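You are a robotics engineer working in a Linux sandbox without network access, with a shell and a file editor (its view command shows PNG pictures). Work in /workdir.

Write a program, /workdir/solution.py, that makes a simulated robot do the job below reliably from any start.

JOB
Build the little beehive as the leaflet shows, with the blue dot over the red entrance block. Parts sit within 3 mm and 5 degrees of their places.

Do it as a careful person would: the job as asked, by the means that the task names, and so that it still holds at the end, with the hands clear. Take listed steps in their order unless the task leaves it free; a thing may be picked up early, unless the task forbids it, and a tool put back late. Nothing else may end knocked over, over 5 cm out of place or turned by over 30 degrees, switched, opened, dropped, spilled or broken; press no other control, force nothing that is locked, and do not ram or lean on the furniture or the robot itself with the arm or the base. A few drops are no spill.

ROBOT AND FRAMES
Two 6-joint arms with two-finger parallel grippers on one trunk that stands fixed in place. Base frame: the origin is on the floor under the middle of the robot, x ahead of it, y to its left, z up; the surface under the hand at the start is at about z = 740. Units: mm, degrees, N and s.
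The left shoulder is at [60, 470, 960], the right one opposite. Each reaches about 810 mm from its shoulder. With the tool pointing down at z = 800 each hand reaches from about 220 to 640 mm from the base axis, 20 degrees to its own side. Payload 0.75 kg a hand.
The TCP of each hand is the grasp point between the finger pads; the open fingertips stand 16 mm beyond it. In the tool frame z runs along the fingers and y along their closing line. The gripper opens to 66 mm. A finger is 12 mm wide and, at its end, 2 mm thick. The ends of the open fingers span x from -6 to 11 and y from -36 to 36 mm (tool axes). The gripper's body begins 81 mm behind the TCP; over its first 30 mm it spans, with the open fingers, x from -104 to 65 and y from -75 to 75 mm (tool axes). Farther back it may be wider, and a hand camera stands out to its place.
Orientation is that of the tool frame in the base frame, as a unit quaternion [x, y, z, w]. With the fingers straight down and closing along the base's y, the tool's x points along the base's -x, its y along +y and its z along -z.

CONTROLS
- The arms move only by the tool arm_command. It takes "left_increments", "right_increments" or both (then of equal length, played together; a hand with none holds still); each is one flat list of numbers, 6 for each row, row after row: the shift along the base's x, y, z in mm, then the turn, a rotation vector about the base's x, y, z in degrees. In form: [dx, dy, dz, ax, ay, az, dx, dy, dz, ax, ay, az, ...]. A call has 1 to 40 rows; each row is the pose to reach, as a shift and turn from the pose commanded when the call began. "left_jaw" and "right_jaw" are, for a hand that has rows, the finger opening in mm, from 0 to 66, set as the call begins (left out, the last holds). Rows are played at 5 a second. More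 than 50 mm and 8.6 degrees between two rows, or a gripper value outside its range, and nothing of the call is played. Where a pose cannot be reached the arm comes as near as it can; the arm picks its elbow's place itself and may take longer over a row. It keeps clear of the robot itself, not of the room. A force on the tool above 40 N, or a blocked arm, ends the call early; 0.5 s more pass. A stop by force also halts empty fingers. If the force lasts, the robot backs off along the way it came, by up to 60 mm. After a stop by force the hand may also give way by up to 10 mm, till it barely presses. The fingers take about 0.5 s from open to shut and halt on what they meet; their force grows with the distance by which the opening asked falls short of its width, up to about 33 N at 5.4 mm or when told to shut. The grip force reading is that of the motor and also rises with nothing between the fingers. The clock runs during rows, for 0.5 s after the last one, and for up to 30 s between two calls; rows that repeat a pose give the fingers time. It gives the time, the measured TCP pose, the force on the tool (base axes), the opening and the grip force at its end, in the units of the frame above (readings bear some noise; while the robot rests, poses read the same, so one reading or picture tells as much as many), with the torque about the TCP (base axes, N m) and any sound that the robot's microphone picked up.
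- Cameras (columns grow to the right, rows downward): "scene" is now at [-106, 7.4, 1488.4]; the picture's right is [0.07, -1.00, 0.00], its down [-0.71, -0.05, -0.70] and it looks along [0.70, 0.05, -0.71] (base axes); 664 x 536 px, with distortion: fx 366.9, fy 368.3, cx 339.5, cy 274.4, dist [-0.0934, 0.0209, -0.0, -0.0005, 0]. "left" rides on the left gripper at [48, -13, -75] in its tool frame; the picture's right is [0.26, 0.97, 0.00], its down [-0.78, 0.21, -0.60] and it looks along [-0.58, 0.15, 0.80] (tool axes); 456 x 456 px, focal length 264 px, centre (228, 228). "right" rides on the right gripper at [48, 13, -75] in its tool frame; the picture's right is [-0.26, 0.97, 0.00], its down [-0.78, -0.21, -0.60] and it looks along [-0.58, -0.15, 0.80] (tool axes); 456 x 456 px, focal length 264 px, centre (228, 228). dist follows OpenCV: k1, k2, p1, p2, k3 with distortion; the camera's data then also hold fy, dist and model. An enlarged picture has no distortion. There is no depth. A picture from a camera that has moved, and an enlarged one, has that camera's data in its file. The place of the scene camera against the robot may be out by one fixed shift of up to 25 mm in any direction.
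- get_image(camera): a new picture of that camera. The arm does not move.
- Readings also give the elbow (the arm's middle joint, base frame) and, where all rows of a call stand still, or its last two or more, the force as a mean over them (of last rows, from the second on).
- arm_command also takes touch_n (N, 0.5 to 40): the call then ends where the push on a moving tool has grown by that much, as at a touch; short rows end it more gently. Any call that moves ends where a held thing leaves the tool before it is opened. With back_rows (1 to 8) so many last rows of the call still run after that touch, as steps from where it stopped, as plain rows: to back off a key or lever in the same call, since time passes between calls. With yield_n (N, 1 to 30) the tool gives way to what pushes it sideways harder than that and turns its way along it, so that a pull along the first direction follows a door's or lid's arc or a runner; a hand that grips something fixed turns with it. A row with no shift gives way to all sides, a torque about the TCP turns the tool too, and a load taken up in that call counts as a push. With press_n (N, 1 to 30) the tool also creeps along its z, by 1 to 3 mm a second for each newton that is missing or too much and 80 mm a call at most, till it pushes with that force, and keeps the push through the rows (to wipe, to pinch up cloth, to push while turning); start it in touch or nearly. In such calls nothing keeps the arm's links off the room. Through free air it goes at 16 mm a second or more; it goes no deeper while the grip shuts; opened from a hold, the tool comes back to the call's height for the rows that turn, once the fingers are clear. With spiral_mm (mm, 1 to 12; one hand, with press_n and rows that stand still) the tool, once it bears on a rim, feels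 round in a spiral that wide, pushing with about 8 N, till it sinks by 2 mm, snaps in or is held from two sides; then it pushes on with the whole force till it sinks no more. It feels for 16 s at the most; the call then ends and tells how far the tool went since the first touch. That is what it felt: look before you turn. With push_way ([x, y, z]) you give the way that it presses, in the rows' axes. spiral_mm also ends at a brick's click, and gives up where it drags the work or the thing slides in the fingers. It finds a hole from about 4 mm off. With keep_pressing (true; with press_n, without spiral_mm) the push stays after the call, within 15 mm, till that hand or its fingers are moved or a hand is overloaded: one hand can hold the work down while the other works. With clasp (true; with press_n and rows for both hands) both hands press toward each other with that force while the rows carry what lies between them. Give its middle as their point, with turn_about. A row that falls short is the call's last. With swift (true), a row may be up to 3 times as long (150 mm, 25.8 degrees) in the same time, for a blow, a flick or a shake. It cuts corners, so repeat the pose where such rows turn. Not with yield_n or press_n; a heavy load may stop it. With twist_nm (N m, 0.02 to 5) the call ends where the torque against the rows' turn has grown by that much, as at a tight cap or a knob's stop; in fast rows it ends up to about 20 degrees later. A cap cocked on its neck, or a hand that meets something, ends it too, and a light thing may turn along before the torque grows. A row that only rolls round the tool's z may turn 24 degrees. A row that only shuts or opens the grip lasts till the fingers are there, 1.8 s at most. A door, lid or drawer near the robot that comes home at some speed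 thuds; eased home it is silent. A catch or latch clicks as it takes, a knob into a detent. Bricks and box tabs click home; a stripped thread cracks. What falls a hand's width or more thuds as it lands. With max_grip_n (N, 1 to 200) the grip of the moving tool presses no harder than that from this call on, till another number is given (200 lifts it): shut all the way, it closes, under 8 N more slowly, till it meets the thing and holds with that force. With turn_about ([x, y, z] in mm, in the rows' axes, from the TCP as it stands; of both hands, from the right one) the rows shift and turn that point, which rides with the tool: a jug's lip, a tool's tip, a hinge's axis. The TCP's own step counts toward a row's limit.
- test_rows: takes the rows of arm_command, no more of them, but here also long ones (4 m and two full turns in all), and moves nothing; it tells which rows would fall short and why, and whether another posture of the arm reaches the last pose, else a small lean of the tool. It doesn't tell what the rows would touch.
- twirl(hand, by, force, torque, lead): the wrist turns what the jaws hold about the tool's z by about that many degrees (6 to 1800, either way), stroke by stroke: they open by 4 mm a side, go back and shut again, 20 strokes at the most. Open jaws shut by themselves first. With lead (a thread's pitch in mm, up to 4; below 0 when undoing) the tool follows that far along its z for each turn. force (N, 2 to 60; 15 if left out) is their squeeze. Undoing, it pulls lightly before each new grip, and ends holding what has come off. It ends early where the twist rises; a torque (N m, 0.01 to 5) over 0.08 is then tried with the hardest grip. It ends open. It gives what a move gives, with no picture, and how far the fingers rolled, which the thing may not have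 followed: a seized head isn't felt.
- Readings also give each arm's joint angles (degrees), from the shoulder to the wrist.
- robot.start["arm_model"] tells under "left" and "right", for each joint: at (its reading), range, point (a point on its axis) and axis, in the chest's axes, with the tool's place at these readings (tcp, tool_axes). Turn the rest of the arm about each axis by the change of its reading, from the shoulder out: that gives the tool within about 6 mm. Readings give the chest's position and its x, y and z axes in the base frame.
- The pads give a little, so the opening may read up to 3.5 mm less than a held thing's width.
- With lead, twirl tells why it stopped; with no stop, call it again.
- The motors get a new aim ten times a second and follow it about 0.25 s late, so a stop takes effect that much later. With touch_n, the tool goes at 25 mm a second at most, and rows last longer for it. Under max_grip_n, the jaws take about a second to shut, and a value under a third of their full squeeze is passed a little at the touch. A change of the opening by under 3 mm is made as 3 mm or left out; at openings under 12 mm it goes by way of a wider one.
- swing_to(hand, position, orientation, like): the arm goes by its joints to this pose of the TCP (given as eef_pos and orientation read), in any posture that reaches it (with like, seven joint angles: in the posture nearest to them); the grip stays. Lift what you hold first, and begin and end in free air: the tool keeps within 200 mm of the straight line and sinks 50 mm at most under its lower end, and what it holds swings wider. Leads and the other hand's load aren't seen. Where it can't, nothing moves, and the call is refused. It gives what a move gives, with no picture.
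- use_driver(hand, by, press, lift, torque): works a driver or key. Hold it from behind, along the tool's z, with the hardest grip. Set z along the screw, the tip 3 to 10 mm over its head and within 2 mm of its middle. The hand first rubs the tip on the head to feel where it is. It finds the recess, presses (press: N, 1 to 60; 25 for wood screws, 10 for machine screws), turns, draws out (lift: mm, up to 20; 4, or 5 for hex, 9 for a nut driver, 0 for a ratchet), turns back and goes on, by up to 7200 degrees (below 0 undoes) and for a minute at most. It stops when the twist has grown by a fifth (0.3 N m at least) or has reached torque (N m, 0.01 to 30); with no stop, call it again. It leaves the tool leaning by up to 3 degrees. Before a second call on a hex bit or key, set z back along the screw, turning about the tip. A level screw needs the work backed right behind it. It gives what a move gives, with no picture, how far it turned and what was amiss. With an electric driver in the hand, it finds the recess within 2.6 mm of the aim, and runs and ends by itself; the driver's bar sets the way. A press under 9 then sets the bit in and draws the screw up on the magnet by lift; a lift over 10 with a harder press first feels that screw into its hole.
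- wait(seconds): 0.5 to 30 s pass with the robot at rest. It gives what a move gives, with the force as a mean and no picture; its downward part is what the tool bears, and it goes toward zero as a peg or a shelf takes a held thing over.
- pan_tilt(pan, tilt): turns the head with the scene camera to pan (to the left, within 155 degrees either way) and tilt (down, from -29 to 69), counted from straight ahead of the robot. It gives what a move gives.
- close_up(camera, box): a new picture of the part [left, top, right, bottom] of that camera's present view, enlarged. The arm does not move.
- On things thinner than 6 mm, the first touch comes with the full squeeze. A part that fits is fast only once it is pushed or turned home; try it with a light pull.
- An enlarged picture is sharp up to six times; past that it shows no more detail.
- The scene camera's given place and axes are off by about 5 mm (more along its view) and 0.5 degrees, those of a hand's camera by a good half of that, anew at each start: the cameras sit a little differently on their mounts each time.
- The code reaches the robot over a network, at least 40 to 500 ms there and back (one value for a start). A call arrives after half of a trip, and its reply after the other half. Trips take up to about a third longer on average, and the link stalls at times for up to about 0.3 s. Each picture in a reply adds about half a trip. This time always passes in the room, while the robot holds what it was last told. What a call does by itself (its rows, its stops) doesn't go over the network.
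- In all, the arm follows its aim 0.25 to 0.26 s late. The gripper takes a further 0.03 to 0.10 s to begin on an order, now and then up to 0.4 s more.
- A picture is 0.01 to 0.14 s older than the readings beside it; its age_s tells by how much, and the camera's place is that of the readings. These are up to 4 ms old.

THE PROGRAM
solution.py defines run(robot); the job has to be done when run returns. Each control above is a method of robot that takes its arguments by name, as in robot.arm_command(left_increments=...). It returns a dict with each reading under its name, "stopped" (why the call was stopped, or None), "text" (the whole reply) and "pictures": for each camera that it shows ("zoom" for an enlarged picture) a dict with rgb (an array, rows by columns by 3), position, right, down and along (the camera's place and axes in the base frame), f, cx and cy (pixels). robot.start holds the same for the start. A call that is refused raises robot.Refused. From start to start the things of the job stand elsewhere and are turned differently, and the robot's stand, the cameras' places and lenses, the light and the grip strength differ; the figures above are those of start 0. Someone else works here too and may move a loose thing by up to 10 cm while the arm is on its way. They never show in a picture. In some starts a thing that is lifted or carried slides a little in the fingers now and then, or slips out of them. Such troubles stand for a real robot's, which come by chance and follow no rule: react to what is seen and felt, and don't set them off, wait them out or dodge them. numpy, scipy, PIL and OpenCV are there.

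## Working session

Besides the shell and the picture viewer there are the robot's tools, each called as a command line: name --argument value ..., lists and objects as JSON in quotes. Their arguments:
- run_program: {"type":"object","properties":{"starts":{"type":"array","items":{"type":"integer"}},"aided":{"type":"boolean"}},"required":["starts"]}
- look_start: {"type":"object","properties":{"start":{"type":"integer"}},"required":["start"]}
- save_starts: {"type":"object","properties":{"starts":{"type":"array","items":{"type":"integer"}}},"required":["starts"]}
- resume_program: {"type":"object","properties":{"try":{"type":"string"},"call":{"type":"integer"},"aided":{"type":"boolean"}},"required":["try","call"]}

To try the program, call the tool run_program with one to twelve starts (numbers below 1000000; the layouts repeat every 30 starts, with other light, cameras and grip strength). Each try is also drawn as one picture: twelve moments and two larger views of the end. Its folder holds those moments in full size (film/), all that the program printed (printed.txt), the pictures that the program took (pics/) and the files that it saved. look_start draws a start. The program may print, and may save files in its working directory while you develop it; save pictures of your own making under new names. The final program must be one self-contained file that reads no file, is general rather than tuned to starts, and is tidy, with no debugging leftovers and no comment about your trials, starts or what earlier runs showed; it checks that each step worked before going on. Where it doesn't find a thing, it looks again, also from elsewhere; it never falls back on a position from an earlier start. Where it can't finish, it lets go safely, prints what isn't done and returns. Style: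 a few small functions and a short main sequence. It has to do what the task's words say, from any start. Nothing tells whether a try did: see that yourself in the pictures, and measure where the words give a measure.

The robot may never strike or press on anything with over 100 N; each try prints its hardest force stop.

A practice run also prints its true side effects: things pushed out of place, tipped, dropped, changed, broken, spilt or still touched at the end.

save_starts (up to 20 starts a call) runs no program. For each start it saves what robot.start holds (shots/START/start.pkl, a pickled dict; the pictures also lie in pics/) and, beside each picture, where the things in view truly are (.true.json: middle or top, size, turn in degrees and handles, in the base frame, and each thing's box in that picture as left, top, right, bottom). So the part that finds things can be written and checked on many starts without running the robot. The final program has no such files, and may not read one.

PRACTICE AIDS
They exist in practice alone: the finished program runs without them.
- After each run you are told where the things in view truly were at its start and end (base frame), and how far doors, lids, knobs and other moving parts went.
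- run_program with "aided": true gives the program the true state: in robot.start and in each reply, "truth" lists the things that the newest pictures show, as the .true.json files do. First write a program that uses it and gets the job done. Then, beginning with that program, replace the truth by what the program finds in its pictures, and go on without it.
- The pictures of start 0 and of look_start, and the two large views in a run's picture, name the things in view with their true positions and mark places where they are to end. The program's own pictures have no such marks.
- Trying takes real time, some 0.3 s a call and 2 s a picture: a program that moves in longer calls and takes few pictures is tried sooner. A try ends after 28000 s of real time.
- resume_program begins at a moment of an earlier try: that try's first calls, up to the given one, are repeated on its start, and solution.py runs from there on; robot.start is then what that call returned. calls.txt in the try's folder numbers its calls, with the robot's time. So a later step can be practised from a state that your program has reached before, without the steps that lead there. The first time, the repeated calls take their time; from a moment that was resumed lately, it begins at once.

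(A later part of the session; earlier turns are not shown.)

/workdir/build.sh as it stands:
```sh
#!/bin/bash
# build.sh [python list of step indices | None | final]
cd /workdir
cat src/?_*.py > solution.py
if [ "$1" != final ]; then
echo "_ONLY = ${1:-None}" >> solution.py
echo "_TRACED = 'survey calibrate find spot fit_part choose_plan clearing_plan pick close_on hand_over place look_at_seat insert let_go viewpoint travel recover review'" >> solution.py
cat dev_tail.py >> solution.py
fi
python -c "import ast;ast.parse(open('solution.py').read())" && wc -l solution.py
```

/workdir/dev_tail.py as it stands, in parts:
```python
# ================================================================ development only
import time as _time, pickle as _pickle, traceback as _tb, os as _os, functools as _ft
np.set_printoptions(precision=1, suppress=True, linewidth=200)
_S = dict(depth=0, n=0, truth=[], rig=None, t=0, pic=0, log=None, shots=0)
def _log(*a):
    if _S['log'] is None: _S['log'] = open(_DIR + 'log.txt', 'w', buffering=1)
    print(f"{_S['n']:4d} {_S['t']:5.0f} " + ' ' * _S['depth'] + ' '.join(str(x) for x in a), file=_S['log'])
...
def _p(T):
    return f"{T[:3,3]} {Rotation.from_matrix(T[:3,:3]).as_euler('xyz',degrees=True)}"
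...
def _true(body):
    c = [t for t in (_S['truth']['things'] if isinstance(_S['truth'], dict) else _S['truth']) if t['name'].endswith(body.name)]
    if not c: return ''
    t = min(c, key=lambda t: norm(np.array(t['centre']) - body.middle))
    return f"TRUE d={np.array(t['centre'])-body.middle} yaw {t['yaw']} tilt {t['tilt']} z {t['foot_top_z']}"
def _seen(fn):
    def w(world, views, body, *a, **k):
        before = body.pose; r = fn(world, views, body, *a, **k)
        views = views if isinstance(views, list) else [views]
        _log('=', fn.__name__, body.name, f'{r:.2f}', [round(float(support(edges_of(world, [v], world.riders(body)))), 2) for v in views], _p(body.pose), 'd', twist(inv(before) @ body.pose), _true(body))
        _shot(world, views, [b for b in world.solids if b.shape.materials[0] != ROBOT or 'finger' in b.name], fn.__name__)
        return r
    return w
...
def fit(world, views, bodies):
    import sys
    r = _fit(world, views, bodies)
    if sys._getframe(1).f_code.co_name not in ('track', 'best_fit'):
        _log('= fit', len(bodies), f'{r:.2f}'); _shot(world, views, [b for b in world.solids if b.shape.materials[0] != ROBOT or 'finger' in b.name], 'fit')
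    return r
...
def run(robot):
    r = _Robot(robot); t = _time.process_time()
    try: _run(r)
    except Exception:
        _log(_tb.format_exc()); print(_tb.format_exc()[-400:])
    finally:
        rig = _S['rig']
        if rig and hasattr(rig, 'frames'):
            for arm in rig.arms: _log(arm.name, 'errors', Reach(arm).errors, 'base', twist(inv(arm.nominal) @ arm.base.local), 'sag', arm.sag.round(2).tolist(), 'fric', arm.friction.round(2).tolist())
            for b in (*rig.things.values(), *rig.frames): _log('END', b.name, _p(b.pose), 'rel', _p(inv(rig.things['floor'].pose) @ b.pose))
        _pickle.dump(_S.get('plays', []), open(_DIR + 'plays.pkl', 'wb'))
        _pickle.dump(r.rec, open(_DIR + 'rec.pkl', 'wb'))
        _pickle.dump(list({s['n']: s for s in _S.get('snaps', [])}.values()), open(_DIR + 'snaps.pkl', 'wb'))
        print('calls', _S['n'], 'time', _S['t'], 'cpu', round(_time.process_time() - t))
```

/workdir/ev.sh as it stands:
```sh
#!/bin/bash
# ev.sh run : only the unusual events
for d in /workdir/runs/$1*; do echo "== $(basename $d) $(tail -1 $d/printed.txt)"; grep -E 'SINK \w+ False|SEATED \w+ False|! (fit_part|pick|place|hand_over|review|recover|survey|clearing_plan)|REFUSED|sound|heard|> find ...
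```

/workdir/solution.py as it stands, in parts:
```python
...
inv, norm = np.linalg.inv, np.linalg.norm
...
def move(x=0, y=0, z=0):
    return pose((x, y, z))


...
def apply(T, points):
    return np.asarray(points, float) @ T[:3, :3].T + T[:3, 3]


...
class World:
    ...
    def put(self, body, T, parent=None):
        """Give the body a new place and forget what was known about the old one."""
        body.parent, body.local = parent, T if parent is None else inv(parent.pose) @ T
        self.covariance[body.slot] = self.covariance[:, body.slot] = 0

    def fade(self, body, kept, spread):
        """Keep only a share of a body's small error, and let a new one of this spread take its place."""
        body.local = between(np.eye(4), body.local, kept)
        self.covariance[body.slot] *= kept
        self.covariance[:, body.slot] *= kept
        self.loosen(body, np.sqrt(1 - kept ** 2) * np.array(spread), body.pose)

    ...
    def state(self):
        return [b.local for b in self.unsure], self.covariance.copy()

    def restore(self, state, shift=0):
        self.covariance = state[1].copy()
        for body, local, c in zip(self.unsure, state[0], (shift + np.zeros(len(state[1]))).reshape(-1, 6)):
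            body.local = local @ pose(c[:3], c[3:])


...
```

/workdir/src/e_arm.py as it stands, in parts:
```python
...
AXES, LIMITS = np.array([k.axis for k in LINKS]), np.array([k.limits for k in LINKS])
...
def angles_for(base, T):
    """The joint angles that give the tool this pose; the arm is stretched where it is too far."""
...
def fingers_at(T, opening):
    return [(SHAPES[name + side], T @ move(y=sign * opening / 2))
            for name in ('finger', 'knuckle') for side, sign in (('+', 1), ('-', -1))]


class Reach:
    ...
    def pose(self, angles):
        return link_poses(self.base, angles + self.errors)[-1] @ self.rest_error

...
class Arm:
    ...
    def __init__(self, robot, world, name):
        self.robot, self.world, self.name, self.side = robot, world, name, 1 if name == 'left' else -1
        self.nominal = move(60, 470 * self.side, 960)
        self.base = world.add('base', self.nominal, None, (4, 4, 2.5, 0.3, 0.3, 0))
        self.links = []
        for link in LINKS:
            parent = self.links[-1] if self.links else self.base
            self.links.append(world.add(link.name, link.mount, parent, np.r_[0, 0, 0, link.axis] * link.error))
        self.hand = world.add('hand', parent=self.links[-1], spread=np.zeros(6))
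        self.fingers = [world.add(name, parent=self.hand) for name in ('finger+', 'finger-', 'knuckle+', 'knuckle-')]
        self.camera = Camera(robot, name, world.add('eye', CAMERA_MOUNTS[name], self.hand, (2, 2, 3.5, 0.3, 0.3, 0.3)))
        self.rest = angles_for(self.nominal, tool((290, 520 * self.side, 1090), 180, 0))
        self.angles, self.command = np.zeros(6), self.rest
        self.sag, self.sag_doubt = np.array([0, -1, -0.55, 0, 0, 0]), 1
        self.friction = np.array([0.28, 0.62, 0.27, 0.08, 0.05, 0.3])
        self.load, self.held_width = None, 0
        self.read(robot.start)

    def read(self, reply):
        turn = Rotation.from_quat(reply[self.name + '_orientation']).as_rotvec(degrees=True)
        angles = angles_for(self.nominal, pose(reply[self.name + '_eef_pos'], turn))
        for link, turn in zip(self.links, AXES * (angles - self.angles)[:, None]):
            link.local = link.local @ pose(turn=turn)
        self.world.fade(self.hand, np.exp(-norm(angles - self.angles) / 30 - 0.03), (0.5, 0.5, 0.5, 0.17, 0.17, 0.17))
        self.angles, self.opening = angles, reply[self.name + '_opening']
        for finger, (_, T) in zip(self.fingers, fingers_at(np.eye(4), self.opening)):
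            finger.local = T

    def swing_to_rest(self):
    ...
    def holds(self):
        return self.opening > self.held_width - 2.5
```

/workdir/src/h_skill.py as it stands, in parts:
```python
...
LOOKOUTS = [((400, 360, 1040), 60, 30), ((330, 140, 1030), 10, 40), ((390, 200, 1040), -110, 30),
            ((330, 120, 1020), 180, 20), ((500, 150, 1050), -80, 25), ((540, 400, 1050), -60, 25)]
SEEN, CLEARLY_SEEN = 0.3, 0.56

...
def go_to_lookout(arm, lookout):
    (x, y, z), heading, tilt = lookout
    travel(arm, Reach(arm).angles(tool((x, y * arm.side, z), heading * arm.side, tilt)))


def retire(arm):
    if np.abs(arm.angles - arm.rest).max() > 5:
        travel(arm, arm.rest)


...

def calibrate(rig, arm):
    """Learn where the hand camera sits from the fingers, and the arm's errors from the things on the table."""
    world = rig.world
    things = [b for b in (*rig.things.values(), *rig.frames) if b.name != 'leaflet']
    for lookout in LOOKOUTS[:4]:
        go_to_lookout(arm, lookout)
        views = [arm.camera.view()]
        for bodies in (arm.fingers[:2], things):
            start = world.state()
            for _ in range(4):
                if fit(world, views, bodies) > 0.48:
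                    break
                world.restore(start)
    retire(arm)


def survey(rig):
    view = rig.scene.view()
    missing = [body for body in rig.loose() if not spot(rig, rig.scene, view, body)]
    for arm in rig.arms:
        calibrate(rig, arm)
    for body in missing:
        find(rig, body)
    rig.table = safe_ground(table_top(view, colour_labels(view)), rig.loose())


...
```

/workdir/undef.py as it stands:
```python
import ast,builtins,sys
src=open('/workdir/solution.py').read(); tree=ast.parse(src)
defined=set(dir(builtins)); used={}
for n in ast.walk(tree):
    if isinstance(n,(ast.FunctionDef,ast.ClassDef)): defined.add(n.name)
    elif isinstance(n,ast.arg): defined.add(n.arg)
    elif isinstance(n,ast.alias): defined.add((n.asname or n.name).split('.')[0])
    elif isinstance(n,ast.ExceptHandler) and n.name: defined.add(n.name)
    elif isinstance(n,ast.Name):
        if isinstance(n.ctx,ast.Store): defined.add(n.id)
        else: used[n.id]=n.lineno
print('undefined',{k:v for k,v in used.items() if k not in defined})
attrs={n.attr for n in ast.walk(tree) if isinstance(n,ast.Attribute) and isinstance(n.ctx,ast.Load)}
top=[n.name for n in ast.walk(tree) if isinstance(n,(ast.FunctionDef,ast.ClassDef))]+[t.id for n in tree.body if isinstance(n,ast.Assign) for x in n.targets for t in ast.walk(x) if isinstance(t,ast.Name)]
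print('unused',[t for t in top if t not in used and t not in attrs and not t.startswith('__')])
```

```bash
cd /workdir && python - <<'E'
def sub(f,a,b):
    s=open(f).read(); assert s.count(a)==1,(f,a,s.count(a)); open(f,'w').write(s.replace(a,b))
sub('src/e_arm.py',"(2, 2, 3.5, 0.3, 0.3, 0.3)","(2.5, 2.5, 4.5, 0.3, 0.3, 0.3)")
sub('src/e_arm.py',"""        angles = angles_for(self.nominal, pose(reply[self.name + '_eef_pos'], turn))
        for link, turn in zip(self.links, AXES * (angles - self.angles)[:, None]):
            link.local = link.local @ pose(turn=turn)
        self.world.fade(self.hand, np.exp(-norm(angles - self.angles) / 30 - 0.03), (0.5, 0.5, 0.5, 0.17, 0.17, 0.17))
        self.angles, self.opening = angles, reply[self.name + '_opening']
        for finger, (_, T) in zip(self.fingers, fingers_at(np.eye(4), self.opening)):
            finger.local = T
""","""        self.assume(angles_for(self.nominal, pose(reply[self.name + '_eef_pos'], turn)))
        self.opening = reply[self.name + '_opening']
        for finger, (_, T) in zip(self.fingers, fingers_at(np.eye(4), self.opening)):
            finger.local = T

    def assume(self, angles):
        for link, turn in zip(self.links, AXES * (angles - self.angles)[:, None]):
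            link.local = link.local @ pose(turn=turn)
        self.world.fade(self.hand, np.exp(-norm(angles - self.angles) / 30 - 0.03), (0.5, 0.5, 0.5, 0.17, 0.17, 0.17))
        self.angles = angles
""")
s=open('src/h_skill.py').read()
a=s.index("def calibrate"); b=s.index("def survey")
s=s[:a]+'''def best_of_three(world, views, bodies):
    start, results = world.state(), []
    for _ in range(3):
        results.append((fit(world, views, bodies), world.state()))
        world.restore(start)
    world.restore(max([(0.45, start), *results], key=lambda result: result[0])[1])


def calibrate(rig, arm):
    """Learn where the hand camera sits from the fingers, and the arm's errors from the things on the table."""
    postures, views = [], []
    for lookout in LOOKOUTS[:4]:
        go_to_lookout(arm, lookout)
        postures.append(arm.angles)
        views.append(arm.camera.view())
    best_of_three(rig.world, views, arm.fingers[:2])
    for angles, view in zip(postures, views):
        arm.assume(angles)
        best_of_three(rig.world, [view], [b for b in (*rig.things.values(), *rig.frames) if b.name != 'leaflet'])
    retire(arm)


'''+s[b:]
s=s.replace("SEEN, CLEARLY_SEEN = 0.3, 0.56","SEEN, CLEARLY_SEEN = 0.35, 0.62")
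open('src/h_skill.py','w').write(s)
sub('dev_tail.py',"""        before = body.pose; r = fn(world, views, body, *a, **k)
""","""        before = body.pose; ev = _event(world, views, body, fn.__name__, a); r = fn(world, views, body, *a, **k); ev['result'] = r
""")
sub('dev_tail.py',"def _seen(fn):","""def _event(world, views, body, fn, args):
    B = list({id(x): x for x in world.unsure + world.solids}.values()); ix = {id(x): k for k, x in enumerate(B)}
    ev = dict(n=_S['n'], fn=fn, body=ix[id(body)], views=[(v.n, ix[id(v.camera)]) for v in views], args=args[:2], truth=_S['truth'],
              bodies=[(x.name, x.local, ix.get(id(x.parent)), x.slot) for x in B], cov=_zlib.compress(np.triu(world.covariance).tobytes(), 1))
    _S.setdefault('events', []).append(ev); return ev
def _seen(fn):""")
sub('dev_tail.py',"import time as _time,","import zlib as _zlib, time as _time,")
sub('dev_tail.py',"        _pickle.dump(r.rec,","        _pickle.dump(_S.get('events', []), open(_DIR + 'events.pkl', 'wb'))\n        _pickle.dump(r.rec,")
E
cat > dev_extra.py <<'E'
_withdraw = withdraw
def withdraw(rig, arm):
    lost = arm.load if arm.load and not arm.holds() else None
    if lost: T = lost.pose
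    _withdraw(rig, arm)
    if lost:
        for a in rig.arms: retire(a)
        rig.world.put(lost, T); rig.scene.view(); rig.scene.view(apply(move(z=-80) @ T, lost.shape.corners), 120)
        _log('DROP', lost.name, 'from', _p(T), _true(lost)); raise SystemError('drop')
E
sed -i 's/^cat dev_tail.py >> solution.py/cat dev_tail.py dev_extra.py >> solution.py/' build.sh; ./build.sh None; python undef.py
```

```text
1659 solution.py
undefined {}
unused []
```

run_program --starts '[31,33,35,36,37,38,40,41,42,46,47,49]' --aided true

```text
start 31: the program ran to its end; ended at 1277 s after 535 calls; force stops 0; side effects: none; picture: runs/013_start31/film.png
truly, at the start (base frame, mm): hive floor middle [426.0, 24.0, 766.0], turned -177.0 degrees; entrance block middle [253.0, 40.0, 748.0], turned 88.0 degrees; hive box middle [616.0, 345.0, 795.0], turned 168.0 degrees; queen screen middle [462.0, -383.0, 813.0], turned -91.0 degrees; bee feeder middle [441.0, -469.0, 797.0], turned 61.0 degrees; comb frame middle [467.0, -179.0, 803.0], turned -91.0 degrees; comb frame middle [466.0, -219.0, 803.0], turned -91.0 degrees; comb frame middle [465.0, -259.0, 803.0], turned -91.0 degrees; comb frame middle [464.0, -299.0, 803.0], turned -91.0 degrees; comb frame middle [463.0, -339.0, 803.0], turned -91.0 degrees; cover board middle [295.0, -244.0, 754.0], turned -88.0 degrees; hive roof middle [363.0, 340.0, 778.0], turned -88.0 degrees; comb rack middle [465.0, -279.0, 755.0], turned -91.0 degrees
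truly, at the end (base frame, mm): hive floor middle [428.0, 25.0, 766.0], turned -178.0 degrees; entrance block middle [426.0, 72.0, 772.0], turned 2.0 degrees; hive box middle [429.0, 14.0, 835.0], turned -178.0 degrees; comb frame middle [509.0, 16.0, 837.0], turned 2.0 degrees; comb frame middle [397.0, 13.0, 837.0], turned 2.0 degrees; cover board middle [429.0, 14.0, 899.0], turned -178.0 degrees; hive roof middle [428.0, 13.0, 913.0], turned -178.0 degrees
calls 535 time 1276.4 cpu 304

start 33: the program ran to its end; ended at 1391 s after 578 calls; force stops 0; side effects: none; picture: runs/013_start33/film.png
truly, at the start (base frame, mm): hive floor middle [531.0, 180.0, 766.0], turned -102.0 degrees; entrance block middle [365.0, 168.0, 748.0], turned 120.0 degrees; hive box middle [629.0, 487.0, 795.0], turned -99.0 degrees; queen screen middle [565.0, -203.0, 813.0], turned -86.0 degrees; bee feeder middle [563.0, -291.0, 797.0], turned -68.0 degrees; comb frame middle [551.0, 1.0, 803.0], turned -86.0 degrees; comb frame middle [554.0, -39.0, 803.0], turned -86.0 degrees; comb frame middle [557.0, -79.0, 803.0], turned -86.0 degrees; comb frame middle [559.0, -119.0, 803.0], turned -86.0 degrees; comb frame middle [562.0, -159.0, 803.0], turned -86.0 degrees; cover board middle [379.0, -88.0, 754.0], turned -84.0 degrees; hive roof middle [433.0, 498.0, 778.0], turned -99.0 degrees; comb rack middle [558.0, -99.0, 755.0], turned -86.0 degrees
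truly, at the end (base frame, mm): hive floor middle [531.0, 179.0, 766.0], turned -102.0 degrees; entrance block middle [486.0, 188.0, 772.0], turned -102.0 degrees; hive box middle [542.0, 176.0, 835.0], turned -102.0 degrees; comb frame middle [558.0, 254.0, 837.0], turned 78.0 degrees; cover board middle [543.0, 176.0, 899.0], turned -102.0 degrees; hive roof middle [542.0, 176.0, 913.0], turned -101.0 degrees
calls 578 time 1390.9 cpu 278

start 35: the program ran to its end; ended at 1372 s after 536 calls; force stops 0; side effects: none; picture: runs/013_start35/film.png
truly, at the start (base frame, mm): hive floor middle [409.0, 118.0, 766.0], turned 84.0 degrees; entrance block middle [272.0, 53.0, 748.0], turned 73.0 degrees; hive box middle [478.0, 408.0, 795.0], turned -85.0 degrees; queen screen middle [536.0, -274.0, 813.0], turned -84.0 degrees; bee feeder middle [418.0, -360.0, 797.0], turned -12.0 degrees; comb frame middle [514.0, -71.0, 803.0], turned -84.0 degrees; comb frame middle [518.0, -111.0, 803.0], turned -84.0 degrees; comb frame middle [522.0, -151.0, 803.0], turned -84.0 degrees; comb frame middle [527.0, -190.0, 803.0], turned -84.0 degrees; comb frame middle [531.0, -230.0, 803.0], turned -84.0 degrees; cover board middle [367.0, -156.0, 754.0], turned -80.0 degrees; hive roof middle [276.0, 383.0, 778.0], turned -82.0 degrees; comb rack middle [524.0, -171.0, 755.0], turned -84.0 degrees
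truly, at the end (base frame, mm): hive floor middle [409.0, 118.0, 766.0], turned 84.0 degrees; entrance block middle [456.0, 113.0, 772.0], turned 85.0 degrees; hive box middle [399.0, 119.0, 835.0], turned 84.0 degrees; comb frame middle [393.0, 68.0, 837.0], turned -96.0 degrees; cover board middle [399.0, 119.0, 899.0], turned -96.0 degrees; hive roof middle [400.0, 119.0, 913.0], turned 85.0 degrees
calls 536 time 1372.3 cpu 289

start 36: the program ran to its end; ended at 1422 s after 554 calls; force stops 0; side effects: none; picture: runs/013_start36/film.png
truly, at the start (base frame, mm): hive floor middle [391.0, 134.0, 766.0], turned -154.0 degrees; entrance block middle [639.0, 177.0, 748.0], turned -56.0 degrees; hive box middle [599.0, 447.0, 795.0], turned -81.0 degrees; queen screen middle [559.0, -237.0, 813.0], turned -84.0 degrees; bee feeder middle [531.0, -382.0, 797.0], turned 106.0 degrees; comb frame middle [537.0, -34.0, 803.0], turned -84.0 degrees; comb frame middle [541.0, -74.0, 803.0], turned -84.0 degrees; comb frame middle [545.0, -114.0, 803.0], turned -84.0 degrees; comb frame middle [550.0, -154.0, 803.0], turned -84.0 degrees; comb frame middle [554.0, -193.0, 803.0], turned -84.0 degrees; cover board middle [355.0, -154.0, 754.0], turned -98.0 degrees; hive roof middle [387.0, 463.0, 778.0], turned -74.0 degrees; comb rack middle [548.0, -134.0, 755.0], turned -84.0 degrees
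truly, at the end (base frame, mm): hive floor middle [391.0, 134.0, 766.0], turned -154.0 degrees; entrance block middle [370.0, 176.0, 772.0], turned 26.0 degrees; hive box middle [395.0, 125.0, 835.0], turned -154.0 degrees; queen screen middle [350.0, 102.0, 825.0], turned 26.0 degrees; bee feeder middle [328.0, 91.0, 821.0], turned 26.0 degrees; comb frame middle [466.0, 159.0, 837.0], turned 26.0 degrees; comb frame middle [366.0, 111.0, 837.0], turned 26.0 degrees; comb frame middle [441.0, 147.0, 837.0], turned 26.0 degrees; comb frame middle [392.0, 123.0, 837.0], turned 27.0 degrees; comb frame middle [538.0, -194.0, 803.0], turned -84.0 degrees; cover board middle [355.0, -154.0, 754.0], turned -98.0 degrees; hive roof middle [387.0, 463.0, 778.0], turned -74.0 degrees
"solution.py", line 1564, in w
    try: r = fn(*a, **k)
             ~~^^^^^^^^^
  File "solution.py", line 1443, in recover
    withdraw(rig, arm)
    ~~~~~~~~^^^^^^^^^^
  File "solution.py", line 1659, in withdraw
    _log('DROP', lost.name, 'from', _p(T), _true(lost)); raise SystemError('drop')
                                                         ^^^^^^^^^^^^^^^^^^^^^^^^^
SystemError: drop

calls 554 time 1420.8 cpu 282

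start 37: the program ran to its end; ended at 1513 s after 582 calls; force stops 0; side effects: none; picture: runs/013_start37/film.png
truly, at the start (base frame, mm): hive floor middle [440.0, 42.0, 766.0], turned -99.0 degrees; entrance block middle [277.0, 102.0, 748.0], turned -24.0 degrees; hive box middle [570.0, 286.0, 795.0], turned -96.0 degrees; queen screen middle [465.0, -326.0, 813.0], turned -97.0 degrees; bee feeder middle [322.0, -422.0, 797.0], turned 95.0 degrees; comb frame middle [490.0, -124.0, 803.0], turned -97.0 degrees; comb frame middle [485.0, -164.0, 803.0], turned -97.0 degrees; comb frame middle [480.0, -204.0, 803.0], turned -97.0 degrees; comb frame middle [475.0, -243.0, 803.0], turned -97.0 degrees; comb frame middle [470.0, -283.0, 803.0], turned -97.0 degrees; cover board middle [320.0, -195.0, 754.0], turned -90.0 degrees; hive roof middle [376.0, 366.0, 778.0], turned 76.0 degrees; comb rack middle [478.0, -223.0, 755.0], turned -97.0 degrees; beehive leaflet middle [737.0, -35.0, 873.0], turned -98.0 degrees
truly, at the end (base frame, mm): hive floor middle [496.0, 58.0, 766.0], turned -98.0 degrees; entrance block middle [450.0, 65.0, 772.0], turned 82.0 degrees; hive box middle [506.0, 56.0, 835.0], turned -98.0 degrees; comb frame middle [517.0, 135.0, 837.0], turned 82.0 degrees; comb frame middle [502.0, 24.0, 837.0], turned 82.0 degrees; cover board middle [507.0, 56.0, 899.0], turned 82.0 degrees; hive roof middle [506.0, 56.0, 913.0], turned -98.0 degrees
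calls 582 time 1513.1 cpu 270

start 38: the program ran to its end; ended at 1526 s after 623 calls; force stops 0; side effects: none; picture: runs/013_start38/film.png
truly, at the start (base frame, mm): hive floor middle [447.0, 111.0, 766.0], turned -83.0 degrees; entrance block middle [286.0, 30.0, 748.0], turned -73.0 degrees; hive box middle [499.0, 400.0, 795.0], turned -83.0 degrees; queen screen middle [583.0, -273.0, 813.0], turned -68.0 degrees; bee feeder middle [560.0, -393.0, 797.0], turned 85.0 degrees; comb frame middle [508.0, -84.0, 803.0], turned -68.0 degrees; comb frame middle [523.0, -121.0, 803.0], turned -68.0 degrees; comb frame middle [538.0, -158.0, 803.0], turned -68.0 degrees; comb frame middle [552.0, -195.0, 803.0], turned -68.0 degrees; comb frame middle [567.0, -232.0, 803.0], turned -68.0 degrees; cover board middle [366.0, -195.0, 754.0], turned -77.0 degrees; hive roof middle [323.0, 365.0, 778.0], turned -79.0 degrees; comb rack middle [545.0, -177.0, 755.0], turned -68.0 degrees; beehive leaflet middle [736.0, 112.0, 873.0], turned -83.0 degrees
truly, at the end (base frame, mm): hive floor middle [447.0, 110.0, 766.0], turned -83.0 degrees; entrance block middle [400.0, 104.0, 772.0], turned 96.0 degrees; hive box middle [458.0, 111.0, 835.0], turned -83.0 degrees; comb frame middle [448.0, 190.0, 837.0], turned 96.0 degrees; comb frame middle [463.0, 79.0, 837.0], turned 96.0 degrees; comb frame middle [450.0, 162.0, 837.0], turned 96.0 degrees; cover board middle [457.0, 112.0, 899.0], turned -83.0 degrees; hive roof middle [457.0, 111.0, 913.0], turned 97.0 degrees
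calls 623 time 1526.3 cpu 371

start 40: the program ran to its end; ended at 1287 s after 527 calls; force stops 0; side effects: none; picture: runs/013_start40/film.png
truly, at the start (base frame, mm): hive floor middle [412.0, 44.0, 766.0], turned 78.0 degrees; entrance block middle [265.0, 12.0, 748.0], turned 58.0 degrees; hive box middle [588.0, 410.0, 795.0], turned 162.0 degrees; queen screen middle [555.0, -331.0, 813.0], turned -93.0 degrees; bee feeder middle [618.0, -442.0, 797.0], turned -4.0 degrees; comb frame middle [567.0, -127.0, 803.0], turned -93.0 degrees; comb frame middle [564.0, -167.0, 803.0], turned -93.0 degrees; comb frame middle [562.0, -207.0, 803.0], turned -93.0 degrees; comb frame middle [560.0, -247.0, 803.0], turned -93.0 degrees; comb frame middle [557.0, -287.0, 803.0], turned -93.0 degrees; cover board middle [354.0, -256.0, 754.0], turned -93.0 degrees; hive roof middle [353.0, 331.0, 778.0], turned -92.0 degrees; comb rack middle [561.0, -227.0, 755.0], turned -93.0 degrees
truly, at the end (base frame, mm): hive floor middle [412.0, 44.0, 766.0], turned 78.0 degrees; entrance block middle [458.0, 34.0, 772.0], turned 78.0 degrees; hive box middle [402.0, 46.0, 835.0], turned 78.0 degrees; comb frame middle [386.0, -32.0, 837.0], turned -102.0 degrees; comb frame middle [404.0, 50.0, 837.0], turned 78.0 degrees; cover board middle [403.0, 45.0, 899.0], turned 78.0 degrees; hive roof middle [403.0, 47.0, 913.0], turned 78.0 degrees
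calls 527 time 1286.5 cpu 276

start 41: the program ran to its end; ended at 1510 s after 582 calls; force stops 0; side effects: none; picture: runs/013_start41/film.png
truly, at the start (base frame, mm): hive floor middle [483.0, 154.0, 766.0], turned 2.0 degrees; entrance block middle [306.0, 245.0, 748.0], turned 43.0 degrees; hive box middle [526.0, 436.0, 795.0], turned -89.0 degrees; queen screen middle [489.0, -178.0, 813.0], turned -93.0 degrees; bee feeder middle [619.0, -249.0, 797.0], turned -62.0 degrees; comb frame middle [500.0, 25.0, 803.0], turned -93.0 degrees; comb frame middle [498.0, -15.0, 803.0], turned -93.0 degrees; comb frame middle [496.0, -55.0, 803.0], turned -93.0 degrees; comb frame middle [493.0, -95.0, 803.0], turned -93.0 degrees; comb frame middle [491.0, -135.0, 803.0], turned -93.0 degrees; cover board middle [334.0, -97.0, 754.0], turned -91.0 degrees; hive roof middle [340.0, 436.0, 778.0], turned -86.0 degrees; comb rack middle [495.0, -75.0, 755.0], turned -93.0 degrees
truly, at the end (base frame, mm): hive floor middle [483.0, 154.0, 766.0], turned 1.0 degrees; entrance block middle [484.0, 107.0, 772.0], turned -178.0 degrees; hive box middle [483.0, 166.0, 835.0], turned 1.0 degrees; comb frame middle [404.0, 164.0, 837.0], turned -179.0 degrees; comb frame middle [431.0, 164.0, 837.0], turned 1.0 degrees; comb frame middle [488.0, 166.0, 837.0], turned 2.0 degrees; cover board middle [483.0, 166.0, 899.0], turned 2.0 degrees; hive roof middle [483.0, 166.0, 913.0], turned -178.0 degrees
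calls 582 time 1510.2 cpu 284

start 42: the program ran to its end; ended at 1165 s after 513 calls; force stops 0; side effects: none; picture: runs/013_start42/film.png
truly, at the start (base frame, mm): hive floor middle [386.0, 86.0, 766.0], turned -85.0 degrees; entrance block middle [564.0, 147.0, 748.0], turned -72.0 degrees; hive box middle [493.0, 389.0, 795.0], turned -80.0 degrees; queen screen middle [479.0, -269.0, 813.0], turned -87.0 degrees; bee feeder middle [436.0, -429.0, 797.0], turned 103.0 degrees; comb frame middle [467.0, -65.0, 803.0], turned -87.0 degrees; comb frame middle [469.0, -105.0, 803.0], turned -87.0 degrees; comb frame middle [472.0, -145.0, 803.0], turned -87.0 degrees; comb frame middle [474.0, -185.0, 803.0], turned -87.0 degrees; comb frame middle [477.0, -225.0, 803.0], turned -87.0 degrees; cover board middle [312.0, -172.0, 754.0], turned -90.0 degrees; hive roof middle [298.0, 385.0, 778.0], turned -94.0 degrees; comb rack middle [473.0, -165.0, 755.0], turned -87.0 degrees; beehive leaflet middle [741.0, 45.0, 873.0], turned -87.0 degrees
truly, at the end (base frame, mm): hive floor middle [387.0, 86.0, 766.0], turned -85.0 degrees; entrance block middle [340.0, 81.0, 772.0], turned -85.0 degrees; hive box middle [397.0, 87.0, 835.0], turned -85.0 degrees; comb frame middle [400.0, 56.0, 837.0], turned -85.0 degrees; comb frame middle [390.0, 167.0, 837.0], turned 95.0 degrees; cover board middle [397.0, 88.0, 899.0], turned 95.0 degrees; hive roof middle [398.0, 86.0, 913.0], turned 95.0 degrees
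calls 513 time 1165.3 cpu 282

start 46: the program ran to its end; ended at 785 s after 276 calls; force stops 0; side effects: none; picture: runs/013_start46/film.png
truly, at the start (base frame, mm): hive floor middle [413.0, 16.0, 766.0], turned -178.0 degrees; entrance block middle [338.0, 161.0, 748.0], turned -31.0 degrees; hive box middle [493.0, 388.0, 795.0], turned -82.0 degrees; queen screen middle [525.0, -328.0, 813.0], turned -71.0 degrees; bee feeder middle [509.0, -470.0, 797.0], turned -21.0 degrees; comb frame middle [457.0, -136.0, 803.0], turned -71.0 degrees; comb frame middle [470.0, -173.0, 803.0], turned -71.0 degrees; comb frame middle [484.0, -211.0, 803.0], turned -71.0 degrees; comb frame middle [497.0, -249.0, 803.0], turned -71.0 degrees; comb frame middle [510.0, -287.0, 803.0], turned -71.0 degrees; cover board middle [298.0, -233.0, 754.0], turned -87.0 degrees; hive roof middle [312.0, 333.0, 778.0], turned -87.0 degrees; comb rack middle [490.0, -230.0, 755.0], turned -71.0 degrees; beehive leaflet middle [747.0, 86.0, 873.0], turned -91.0 degrees
truly, at the end (base frame, mm): hive floor middle [414.0, 16.0, 766.0], turned -178.0 degrees; entrance block middle [412.0, 63.0, 772.0], turned -178.0 degrees; hive box middle [414.0, 5.0, 835.0], turned -178.0 degrees; queen screen middle [365.0, 3.0, 825.0], turned 2.0 degrees; bee feeder middle [339.0, 2.0, 821.0], turned 2.0 degrees; comb frame middle [495.0, 6.0, 837.0], turned 3.0 degrees; comb frame middle [382.0, 4.0, 837.0], turned 2.0 degrees; comb frame middle [449.0, 9.0, 859.0], turned 28.0 degrees; comb frame middle [497.0, -249.0, 803.0], turned -71.0 degrees; comb frame middle [510.0, -287.0, 803.0], turned -71.0 degrees; cover board middle [298.0, -233.0, 754.0],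 turned -87.0 degrees; hive roof middle [312.0, 333.0, 778.0], turned -87.0 degrees
"solution.py", line 1564, in w
    try: r = fn(*a, **k)
             ~~^^^^^^^^^
  File "solution.py", line 1443, in recover
    withdraw(rig, arm)
    ~~~~~~~~^^^^^^^^^^
  File "solution.py", line 1659, in withdraw
    _log('DROP', lost.name, 'from', _p(T), _true(lost)); raise SystemError('drop')
                                                         ^^^^^^^^^^^^^^^^^^^^^^^^^
SystemError: drop

calls 276 time 783.3 cpu 169

start 47: the program ran to its end; ended at 1319 s after 583 calls; force stops 0; side effects: none; picture: runs/013_start47/film.png
truly, at the start (base frame, mm): hive floor middle [419.0, 70.0, 766.0], turned -107.0 degrees; entrance block middle [273.0, 171.0, 748.0], turned -87.0 degrees; hive box middle [572.0, 401.0, 795.0], turned -156.0 degrees; queen screen middle [555.0, -343.0, 813.0], turned -73.0 degrees; bee feeder middle [288.0, -442.0, 797.0], turned 172.0 degrees; comb frame middle [497.0, -147.0, 803.0], turned -73.0 degrees; comb frame middle [509.0, -186.0, 803.0], turned -73.0 degrees; comb frame middle [520.0, -224.0, 803.0], turned -73.0 degrees; comb frame middle [531.0, -262.0, 803.0], turned -73.0 degrees; comb frame middle [543.0, -301.0, 803.0], turned -73.0 degrees; cover board middle [342.0, -194.0, 754.0], turned -93.0 degrees; hive roof middle [318.0, 369.0, 778.0], turned -91.0 degrees; comb rack middle [526.0, -243.0, 755.0], turned -73.0 degrees; beehive leaflet middle [747.0, -19.0, 873.0], turned -94.0 degrees
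truly, at the end (base frame, mm): hive floor middle [419.0, 69.0, 766.0], turned -107.0 degrees; entrance block middle [373.0, 83.0, 772.0], turned 73.0 degrees; hive box middle [430.0, 65.0, 835.0], turned -107.0 degrees; cover board middle [430.0, 65.0, 899.0], turned -107.0 degrees; hive roof middle [431.0, 66.0, 913.0], turned 73.0 degrees
calls 583 time 1319.1 cpu 307

start 49: the program ran to its end; ended at 378 s after 100 calls; force stops 0; side effects: none; picture: runs/013_start49/film.png
truly, at the start (base frame, mm): hive floor middle [408.0, 107.0, 766.0], turned -93.0 degrees; entrance block middle [225.0, 133.0, 748.0], turned -107.0 degrees; hive box middle [477.0, 371.0, 795.0], turned -94.0 degrees; queen screen middle [473.0, -297.0, 813.0], turned -78.0 degrees; bee feeder middle [359.0, -424.0, 797.0], turned 104.0 degrees; comb frame middle [431.0, -97.0, 803.0], turned -78.0 degrees; comb frame middle [439.0, -136.0, 803.0], turned -78.0 degrees; comb frame middle [448.0, -176.0, 803.0], turned -78.0 degrees; comb frame middle [456.0, -215.0, 803.0], turned -78.0 degrees; comb frame middle [464.0, -254.0, 803.0], turned -78.0 degrees; cover board middle [270.0, -153.0, 754.0], turned -87.0 degrees; hive roof middle [289.0, 379.0, 778.0], turned -92.0 degrees; comb rack middle [452.0, -195.0, 755.0], turned -78.0 degrees
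truly, at the end (base frame, mm): hive floor middle [408.0, 107.0, 766.0], turned -93.0 degrees; entrance block middle [362.0, 109.0, 772.0], turned -93.0 degrees; hive box middle [420.0, 106.0, 835.0], turned -93.0 degrees; queen screen middle [473.0, -297.0, 813.0], turned -78.0 degrees; bee feeder middle [359.0, -424.0, 797.0], turned 104.0 degrees; comb frame middle [431.0, -97.0, 803.0], turned -78.0 degrees; comb frame middle [439.0, -136.0, 803.0], turned -78.0 degrees; comb frame middle [448.0, -176.0, 803.0], turned -78.0 degrees; comb frame middle [456.0, -215.0, 803.0], turned -78.0 degrees; comb frame middle [464.0, -254.0, 803.0], turned -78.0 degrees; cover board middle [270.0, -153.0, 754.0], turned -87.0 degrees; hive roof middle [289.0, 379.0, 778.0], turned -92.0 degrees
n run
    try: _run(r)
         ~~~~^^^
  File "solution.py", line 1505, in run
    fit_part(rig, parts, seat)
    ~~~~~~~~^^^^^^^^^^^^^^^^^^
  File "solution.py", line 1564, in w
    try: r = fn(*a, **k)
             ~~^^^^^^^^^
  File "solution.py", line 1486, in fit_part
    raise Trouble(f'the {parts[0].name} does not sit in its place')
<run_path>.Trouble: the screen does not sit in its place

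calls 100 time 257.5 cpu 261
```

```bash
cd /workdir; ./ev.sh 013 190 14; grep -h DROP runs/013*/log.txt
```

```text
== 013_start31 calls 535 time 1276.4 cpu 304
 61 208 SINK block False [0. 0.] from [0.2 -1. 20.4 -0.2 -0.1 -0.1] to [1. -1.8 14.3 -0.4 -0.3 0.1]
 135 359 SINK screen False [0. 0.] from [1.2 -0.1 114. -0. -0.1 0.] to [-1.4 -1.4 84. -0.4 0.3 -0.2]
 140 365 SINK screen False [0. 0.] from [-1. 1.1 89.3 -0.1 -0.1 -0.4] to [-1.7 -0.3 84.1 -0.4 0.2 -0.5]
 144 373 SINK screen False [0.8 0.8] from [-0.8 0.2 89.1 -0.1 0.1 -0.2] to [-1.6 -1.2 58.5 -0.7 0.8 -0.4]
 146 377 SINK screen False [-0.8 -0.8] from [-0. 0.7 66.6 -0.2 0.1 -0.2] to [-1.5 -1.9 56.3 -0.5 0.3 -0.3]
 151 384 SINK screen False [0. 0.] from [-0.3 0.6 62.4 0.1 -0.1 0.1] to [-1.4 -1.6 52.4 -0.3 0.4 -0.1]
 153 388 SINK screen False [0.8 -0.8] from [0.7 0.8 58.9 0.1 -0.2 -0.4] to [-0.9 -1.5 49.2 -0.4 0.5 -0.4]
 155 392 SINK screen False [-0.8 0.8] from [0.2 0.6 53.4 -0. 0. -0.3] to [-1. -1.8 44.3 -0.7 0.3 0.]
 160 398 SINK screen False [0. 0.] from [-0.9 0.8 49.2 0. 0.1 -0.3] to [-1.6 -1.3 39.2 -0.5 0.5 -0.3]
 162 402 SINK screen False [1.6 1.6] from [-0.3 0.5 43.4 0.1 0.1 -0.4] to [-0.9 0.5 32. -0.3 0.6 -0.3]
 164 406 SINK screen False [-1.6 -1.6] from [-0.1 -1.1 39.8 -0.3 0.2 -0.2] to [-1. -1.5 27.9 -0.3 -0.1 -0.1]
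 166 410 SINK screen False [1.6 -1.6] from [-0.9 0.1 35.2 -0. 0.1 -0.1] to [-1. -1.6 24.6 -0.2 0.3 -0.2]
 168 414 SINK screen False [-1.6 1.6] from [-0.4 -0.4 31.8 -0.2 0.2 0.] to [-1.1 -0.8 21.4 -0.4 0.1 -0.1]
 168 414 ! place Trouble('the screen does not go into its place')
== 013_start33 calls 578 time 1390.9 cpu 278
 151 368 SINK screen False [0. 0.] from [-0.8 1.1 115.2 0.2 0.2 0.] to [-1.6 -2.4 12.6 -0.4 0.2 0.1]
 156 374 SINK screen False [0. 0.] from [-0.4 0.6 18.3 0.4 -0. 0.1] to [-2. -4.4 12.8 -0.9 0.3 0.2]
 200 457 SEATED feeder False [-64. 180.8 -24. 0.1 0.1 -4.8] TRUE d=[6.1 -11.1 0.2] yaw 74.0 tilt 0 z [740.0, 854.0]
== 013_start35 calls 536 time 1372.3 cpu 289
 77 236 ! place Trouble('the left arm finds no free way')
 77 236 SEATED box False [294.4 -46.3 -25.1 -0.1 1.2 -168.8] TRUE d=[10.9 -5.9 -15.] yaw -85.0 tilt 0 z [740.0, 850.0]
 206 547 SINK feeder False [0. 0.] from [-0. 0.2 130.7 0.1 0.1 0.2] to [-2. -1.3 2.6 -0.1 0.3 -0.]
 510 1294 ! place Trouble('the left arm finds no free way')
 510 1294 SEATED roof False [250.8 148.2 -113. -0.2 0.2 13.1] TRUE d=[7.4 -4.9 -22.7] yaw -82.0 tilt 0 z [740.0, 816.0]
== 013_start36 calls 554 time 1420.8 cpu 282
 200 514 SINK feeder False [0. 0.] from [-0.4 0.2 130.8 -5.2 5.9 0.2] to [-1.8 -1.6 52. -1.5 1.4 -0.1]
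 208 528 SINK feeder False [0. 0.] from [5. 1.3 53.3 -0.9 -1.2 0.] to [-0.6 -0. 2.7 -0. -0. -0.1]
 210 532 SINK feeder False [0.8 0.8] from [2.1 -0.6 6.4 -0.2 -0.4 -0.] to [-1.7 0.5 2.7 -0.2 0.4 -0.]
 217 539 SEATED feeder False [-4.5 -1. 0. 0. -0.3 0.1] TRUE d=[-9.1 -10.7 0.2] yaw -153.0 tilt 0 z [764.0, 878.0]
 266 684 SEATED feeder False [4.3 -1.5 -0.2 -0.1 -2.7 -0.2] TRUE d=[-11.8 -11.6 0.5] yaw 26.0 tilt 0 z [764.0, 878.0]
 407 1058 SINK frame False [0. 0.] from [0.8 -0.2 30.8 0.2 -0.6 0.1] to [2.4 2.2 14.1 0.4 -0.7 0.]
 549 1402 . r 10 [2.1 1.6 50.6 0.7 -0.9 0.1] at [499.3, -200.3, 874.6] F [-3.9, -2.8, -0.2] op 0.0 17.4 stopped in row 7 (right hand): the held thing left the tool; the commanded pose is now
 549 1402 NEWKEYS {'stopped in row 7 (right hand)': 'the held thing left the tool; the commanded pose is now the measured one'}
 549 1402 ! pick Trouble('the right arm was stopped: stopped in row 7 (right hand): the held thing left the tool; the commanded pose is now the measured one')
 549 1402 SEATED frame False [20.9 356.5 1.3 0.7 -0.4 69.9] TRUE d=[-11. -10.5 -34.7] yaw -84.0 tilt 0 z [752.0, 854.0]
 554 1421 ! recover SystemError('drop')
 554 1421 ! fit_part SystemError('drop')
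== 013_start37 calls 582 time 1513.1 cpu 270
 49 181 = track floor 0.07 [0.05, 0.05, 0.06] [447.7 46.5 740.2] [-0.1 -0. -98.5] d [-0. 0. -0. -0. -0. 0.] TRUE d=[58.7 9.9 -6.] yaw -98.0 tilt 0 z [740.0, 792.0]
 49 181 ! place Trouble('the hive is not where it was')
 49 181 SEATED block False [1.4 1.1 48.8 0.2 0. -0.1] TRUE d=[4. -5.6 0.3] yaw 81.0 tilt 0 z [813.0, 829.0]
 52 195 > find floor
 565 1475 SINK roof False [0. 0.] from [0.3 0.4 25.4 0.2 -0.1 -0.2] to [0.4 1.3 4.4 0.6 -0.2 0.2]
 570 1483 SINK roof False [0. 0.] from [0.7 -0.2 10.9 -0.3 -0. -0.3] to [1. 1.4 2.6 0.4 -0.1 -0.1]
== 013_start38 calls 623 time 1526.3 cpu 371
 199 456 SEATED feeder False [-25.6 196.3 -23.8 0. -0. 73.7] TRUE d=[-2.7 7.9 -0.2] yaw 170.0 tilt 0 z [740.0, 854.0]
 232 548 SINK feeder False [0. 0.] from [0.9 -0.3 129.8 -5. 6. 0.4] to [-2.4 -2.6 110.3 -4.3 5.2 -0.]
== 013_start40 calls 527 time 1286.5 cpu 276
 79 220 ! place Trouble('the left arm finds no free way')
 79 220 SEATED box False [394.8 -103.2 -26.5 0.6 -0.5 83.7] TRUE d=[-8.5 -2.5 -13.4] yaw 162.0 tilt 0 z [740.0, 850.0]
 196 482 SEATED feeder False [48.7 -139.4 -23.8 -0.1 -0.1 78.4] TRUE d=[-12.1 -0.7 -0.2] yaw -24.0 tilt 0 z [740.0, 854.0]
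== 013_start41 calls 582 time 1510.2 cpu 284
 74 244 = track box 0.08 [0.07, 0.06] [519.3 443.8 740.] [0. 0.1 -89.] d [0. -0. 0. 0. -0. -0.] TRUE d=[42.9 35.2 -0.] yaw -89.0 tilt 0 z [740.0, 850.0]
 74 244 ! pick Trouble('the box is not where it was')
 74 244 SEATED box False [50.8 270.4 -39.6 0.2 -0. -90.8] TRUE d=[42.9 35.2 -0.] yaw -89.0 tilt 0 z [740.0, 850.0]
 77 262 > find box
 202 563 SEATED feeder False [293.1 65.4 -23.5 0.1 -0.1 -18.7] TRUE d=[6.2 -5.6 -0.2] yaw -17.0 tilt 0 z [740.0, 854.0]
 235 651 SINK feeder False [0. 0.] from [0.3 0.5 131.1 -2.1 -3.1 0.2] to [1.4 -2. 84.3 -0.4 -0.4 -0.]
== 013_start42 calls 513 time 1165.3 cpu 282
 61 182 SINK block False [0. 0.] from [-0.1 0.5 20.3 0. -0.2 0.1] to [-1.4 -0.7 14.7 -0.1 0.5 -0.1]
 71 191 SINK block False [0. 0.] from [-0.2 -1.7 19.8 -0.5 0.1 -0.1] to [-1.2 -1.5 15.1 -0.2 0.3 -0.1]
== 013_start46 calls 276 time 783.3 cpu 169
 272 768 . r 40 [-35.1 99.5 4.9 32.3 58.6 -137.4] at [452.3, -43.0, 1088.1] F [8.3, 8.2, 5.7] op 0.0 25.9 stopped in row 26 (right hand): the held thing left the tool; the commanded pose is 
 272 768 NEWKEYS {'stopped in row 26 (right hand)': 'the held thing left the tool; the commanded pose is now the measured one'}
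 272 768 ! travel Trouble('the right arm was stopped: stopped in row 26 (right hand): the held thing left the tool; the commanded pose is now the measured one')
 272 768 ! place Trouble('the right arm was stopped: stopped in row 26 (right hand): the held thing left the tool; the commanded pose is now the measured one')
 272 768 SEATED frame False [0.4 -40.9 200.8 1.2 -20.2 28.9] TRUE d=[19.1 39.2 -200.6] yaw 2.0 tilt 0 z [786.0, 888.0]
 276 783 ! recover SystemError('drop')
 276 783 ! fit_part SystemError('drop')
== 013_start47 calls 583 time 1319.1 cpu 307
== 013_start49 calls 100 time 257.5 cpu 261
 93 214 ! clearing_plan Trouble('no hand can bring the screen to its place')
 96 258 ! clearing_plan Trouble('no hand can bring the screen to its place')
 97 258 ! clearing_plan Trouble('no hand can bring the screen to its place')
 98 258 ! clearing_plan Trouble('no hand can bring the screen to its place')
 99 258 ! clearing_plan Trouble('no hand can bring the screen to its place')
 100 258 ! clearing_plan Trouble('no hand can bring the screen to its place')
 100 258 ! fit_part Trouble('the screen does not sit in its place')
 554  1421   DROP frame from [ 565.5 -182.9  786.7] [  0.4  -0.5 -83.6] TRUE d=[-27.  -11.5 -34.7] yaw -84.0 tilt 0 z [752.0, 854.0]
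    _log('DROP', lost.name, 'from', _p(T), _true(lost)); raise SystemError('drop')
 276   783   DROP frame from [491.3 -27.2 989.7] [ -4.  -19.7  32.2] TRUE d=[ -25.9   42.2 -178.6] yaw 28.0 tilt 69 z [789.0, 929.0]
    _log('DROP', lost.name, 'from', _p(T), _true(lost)); raise SystemError('drop')
```

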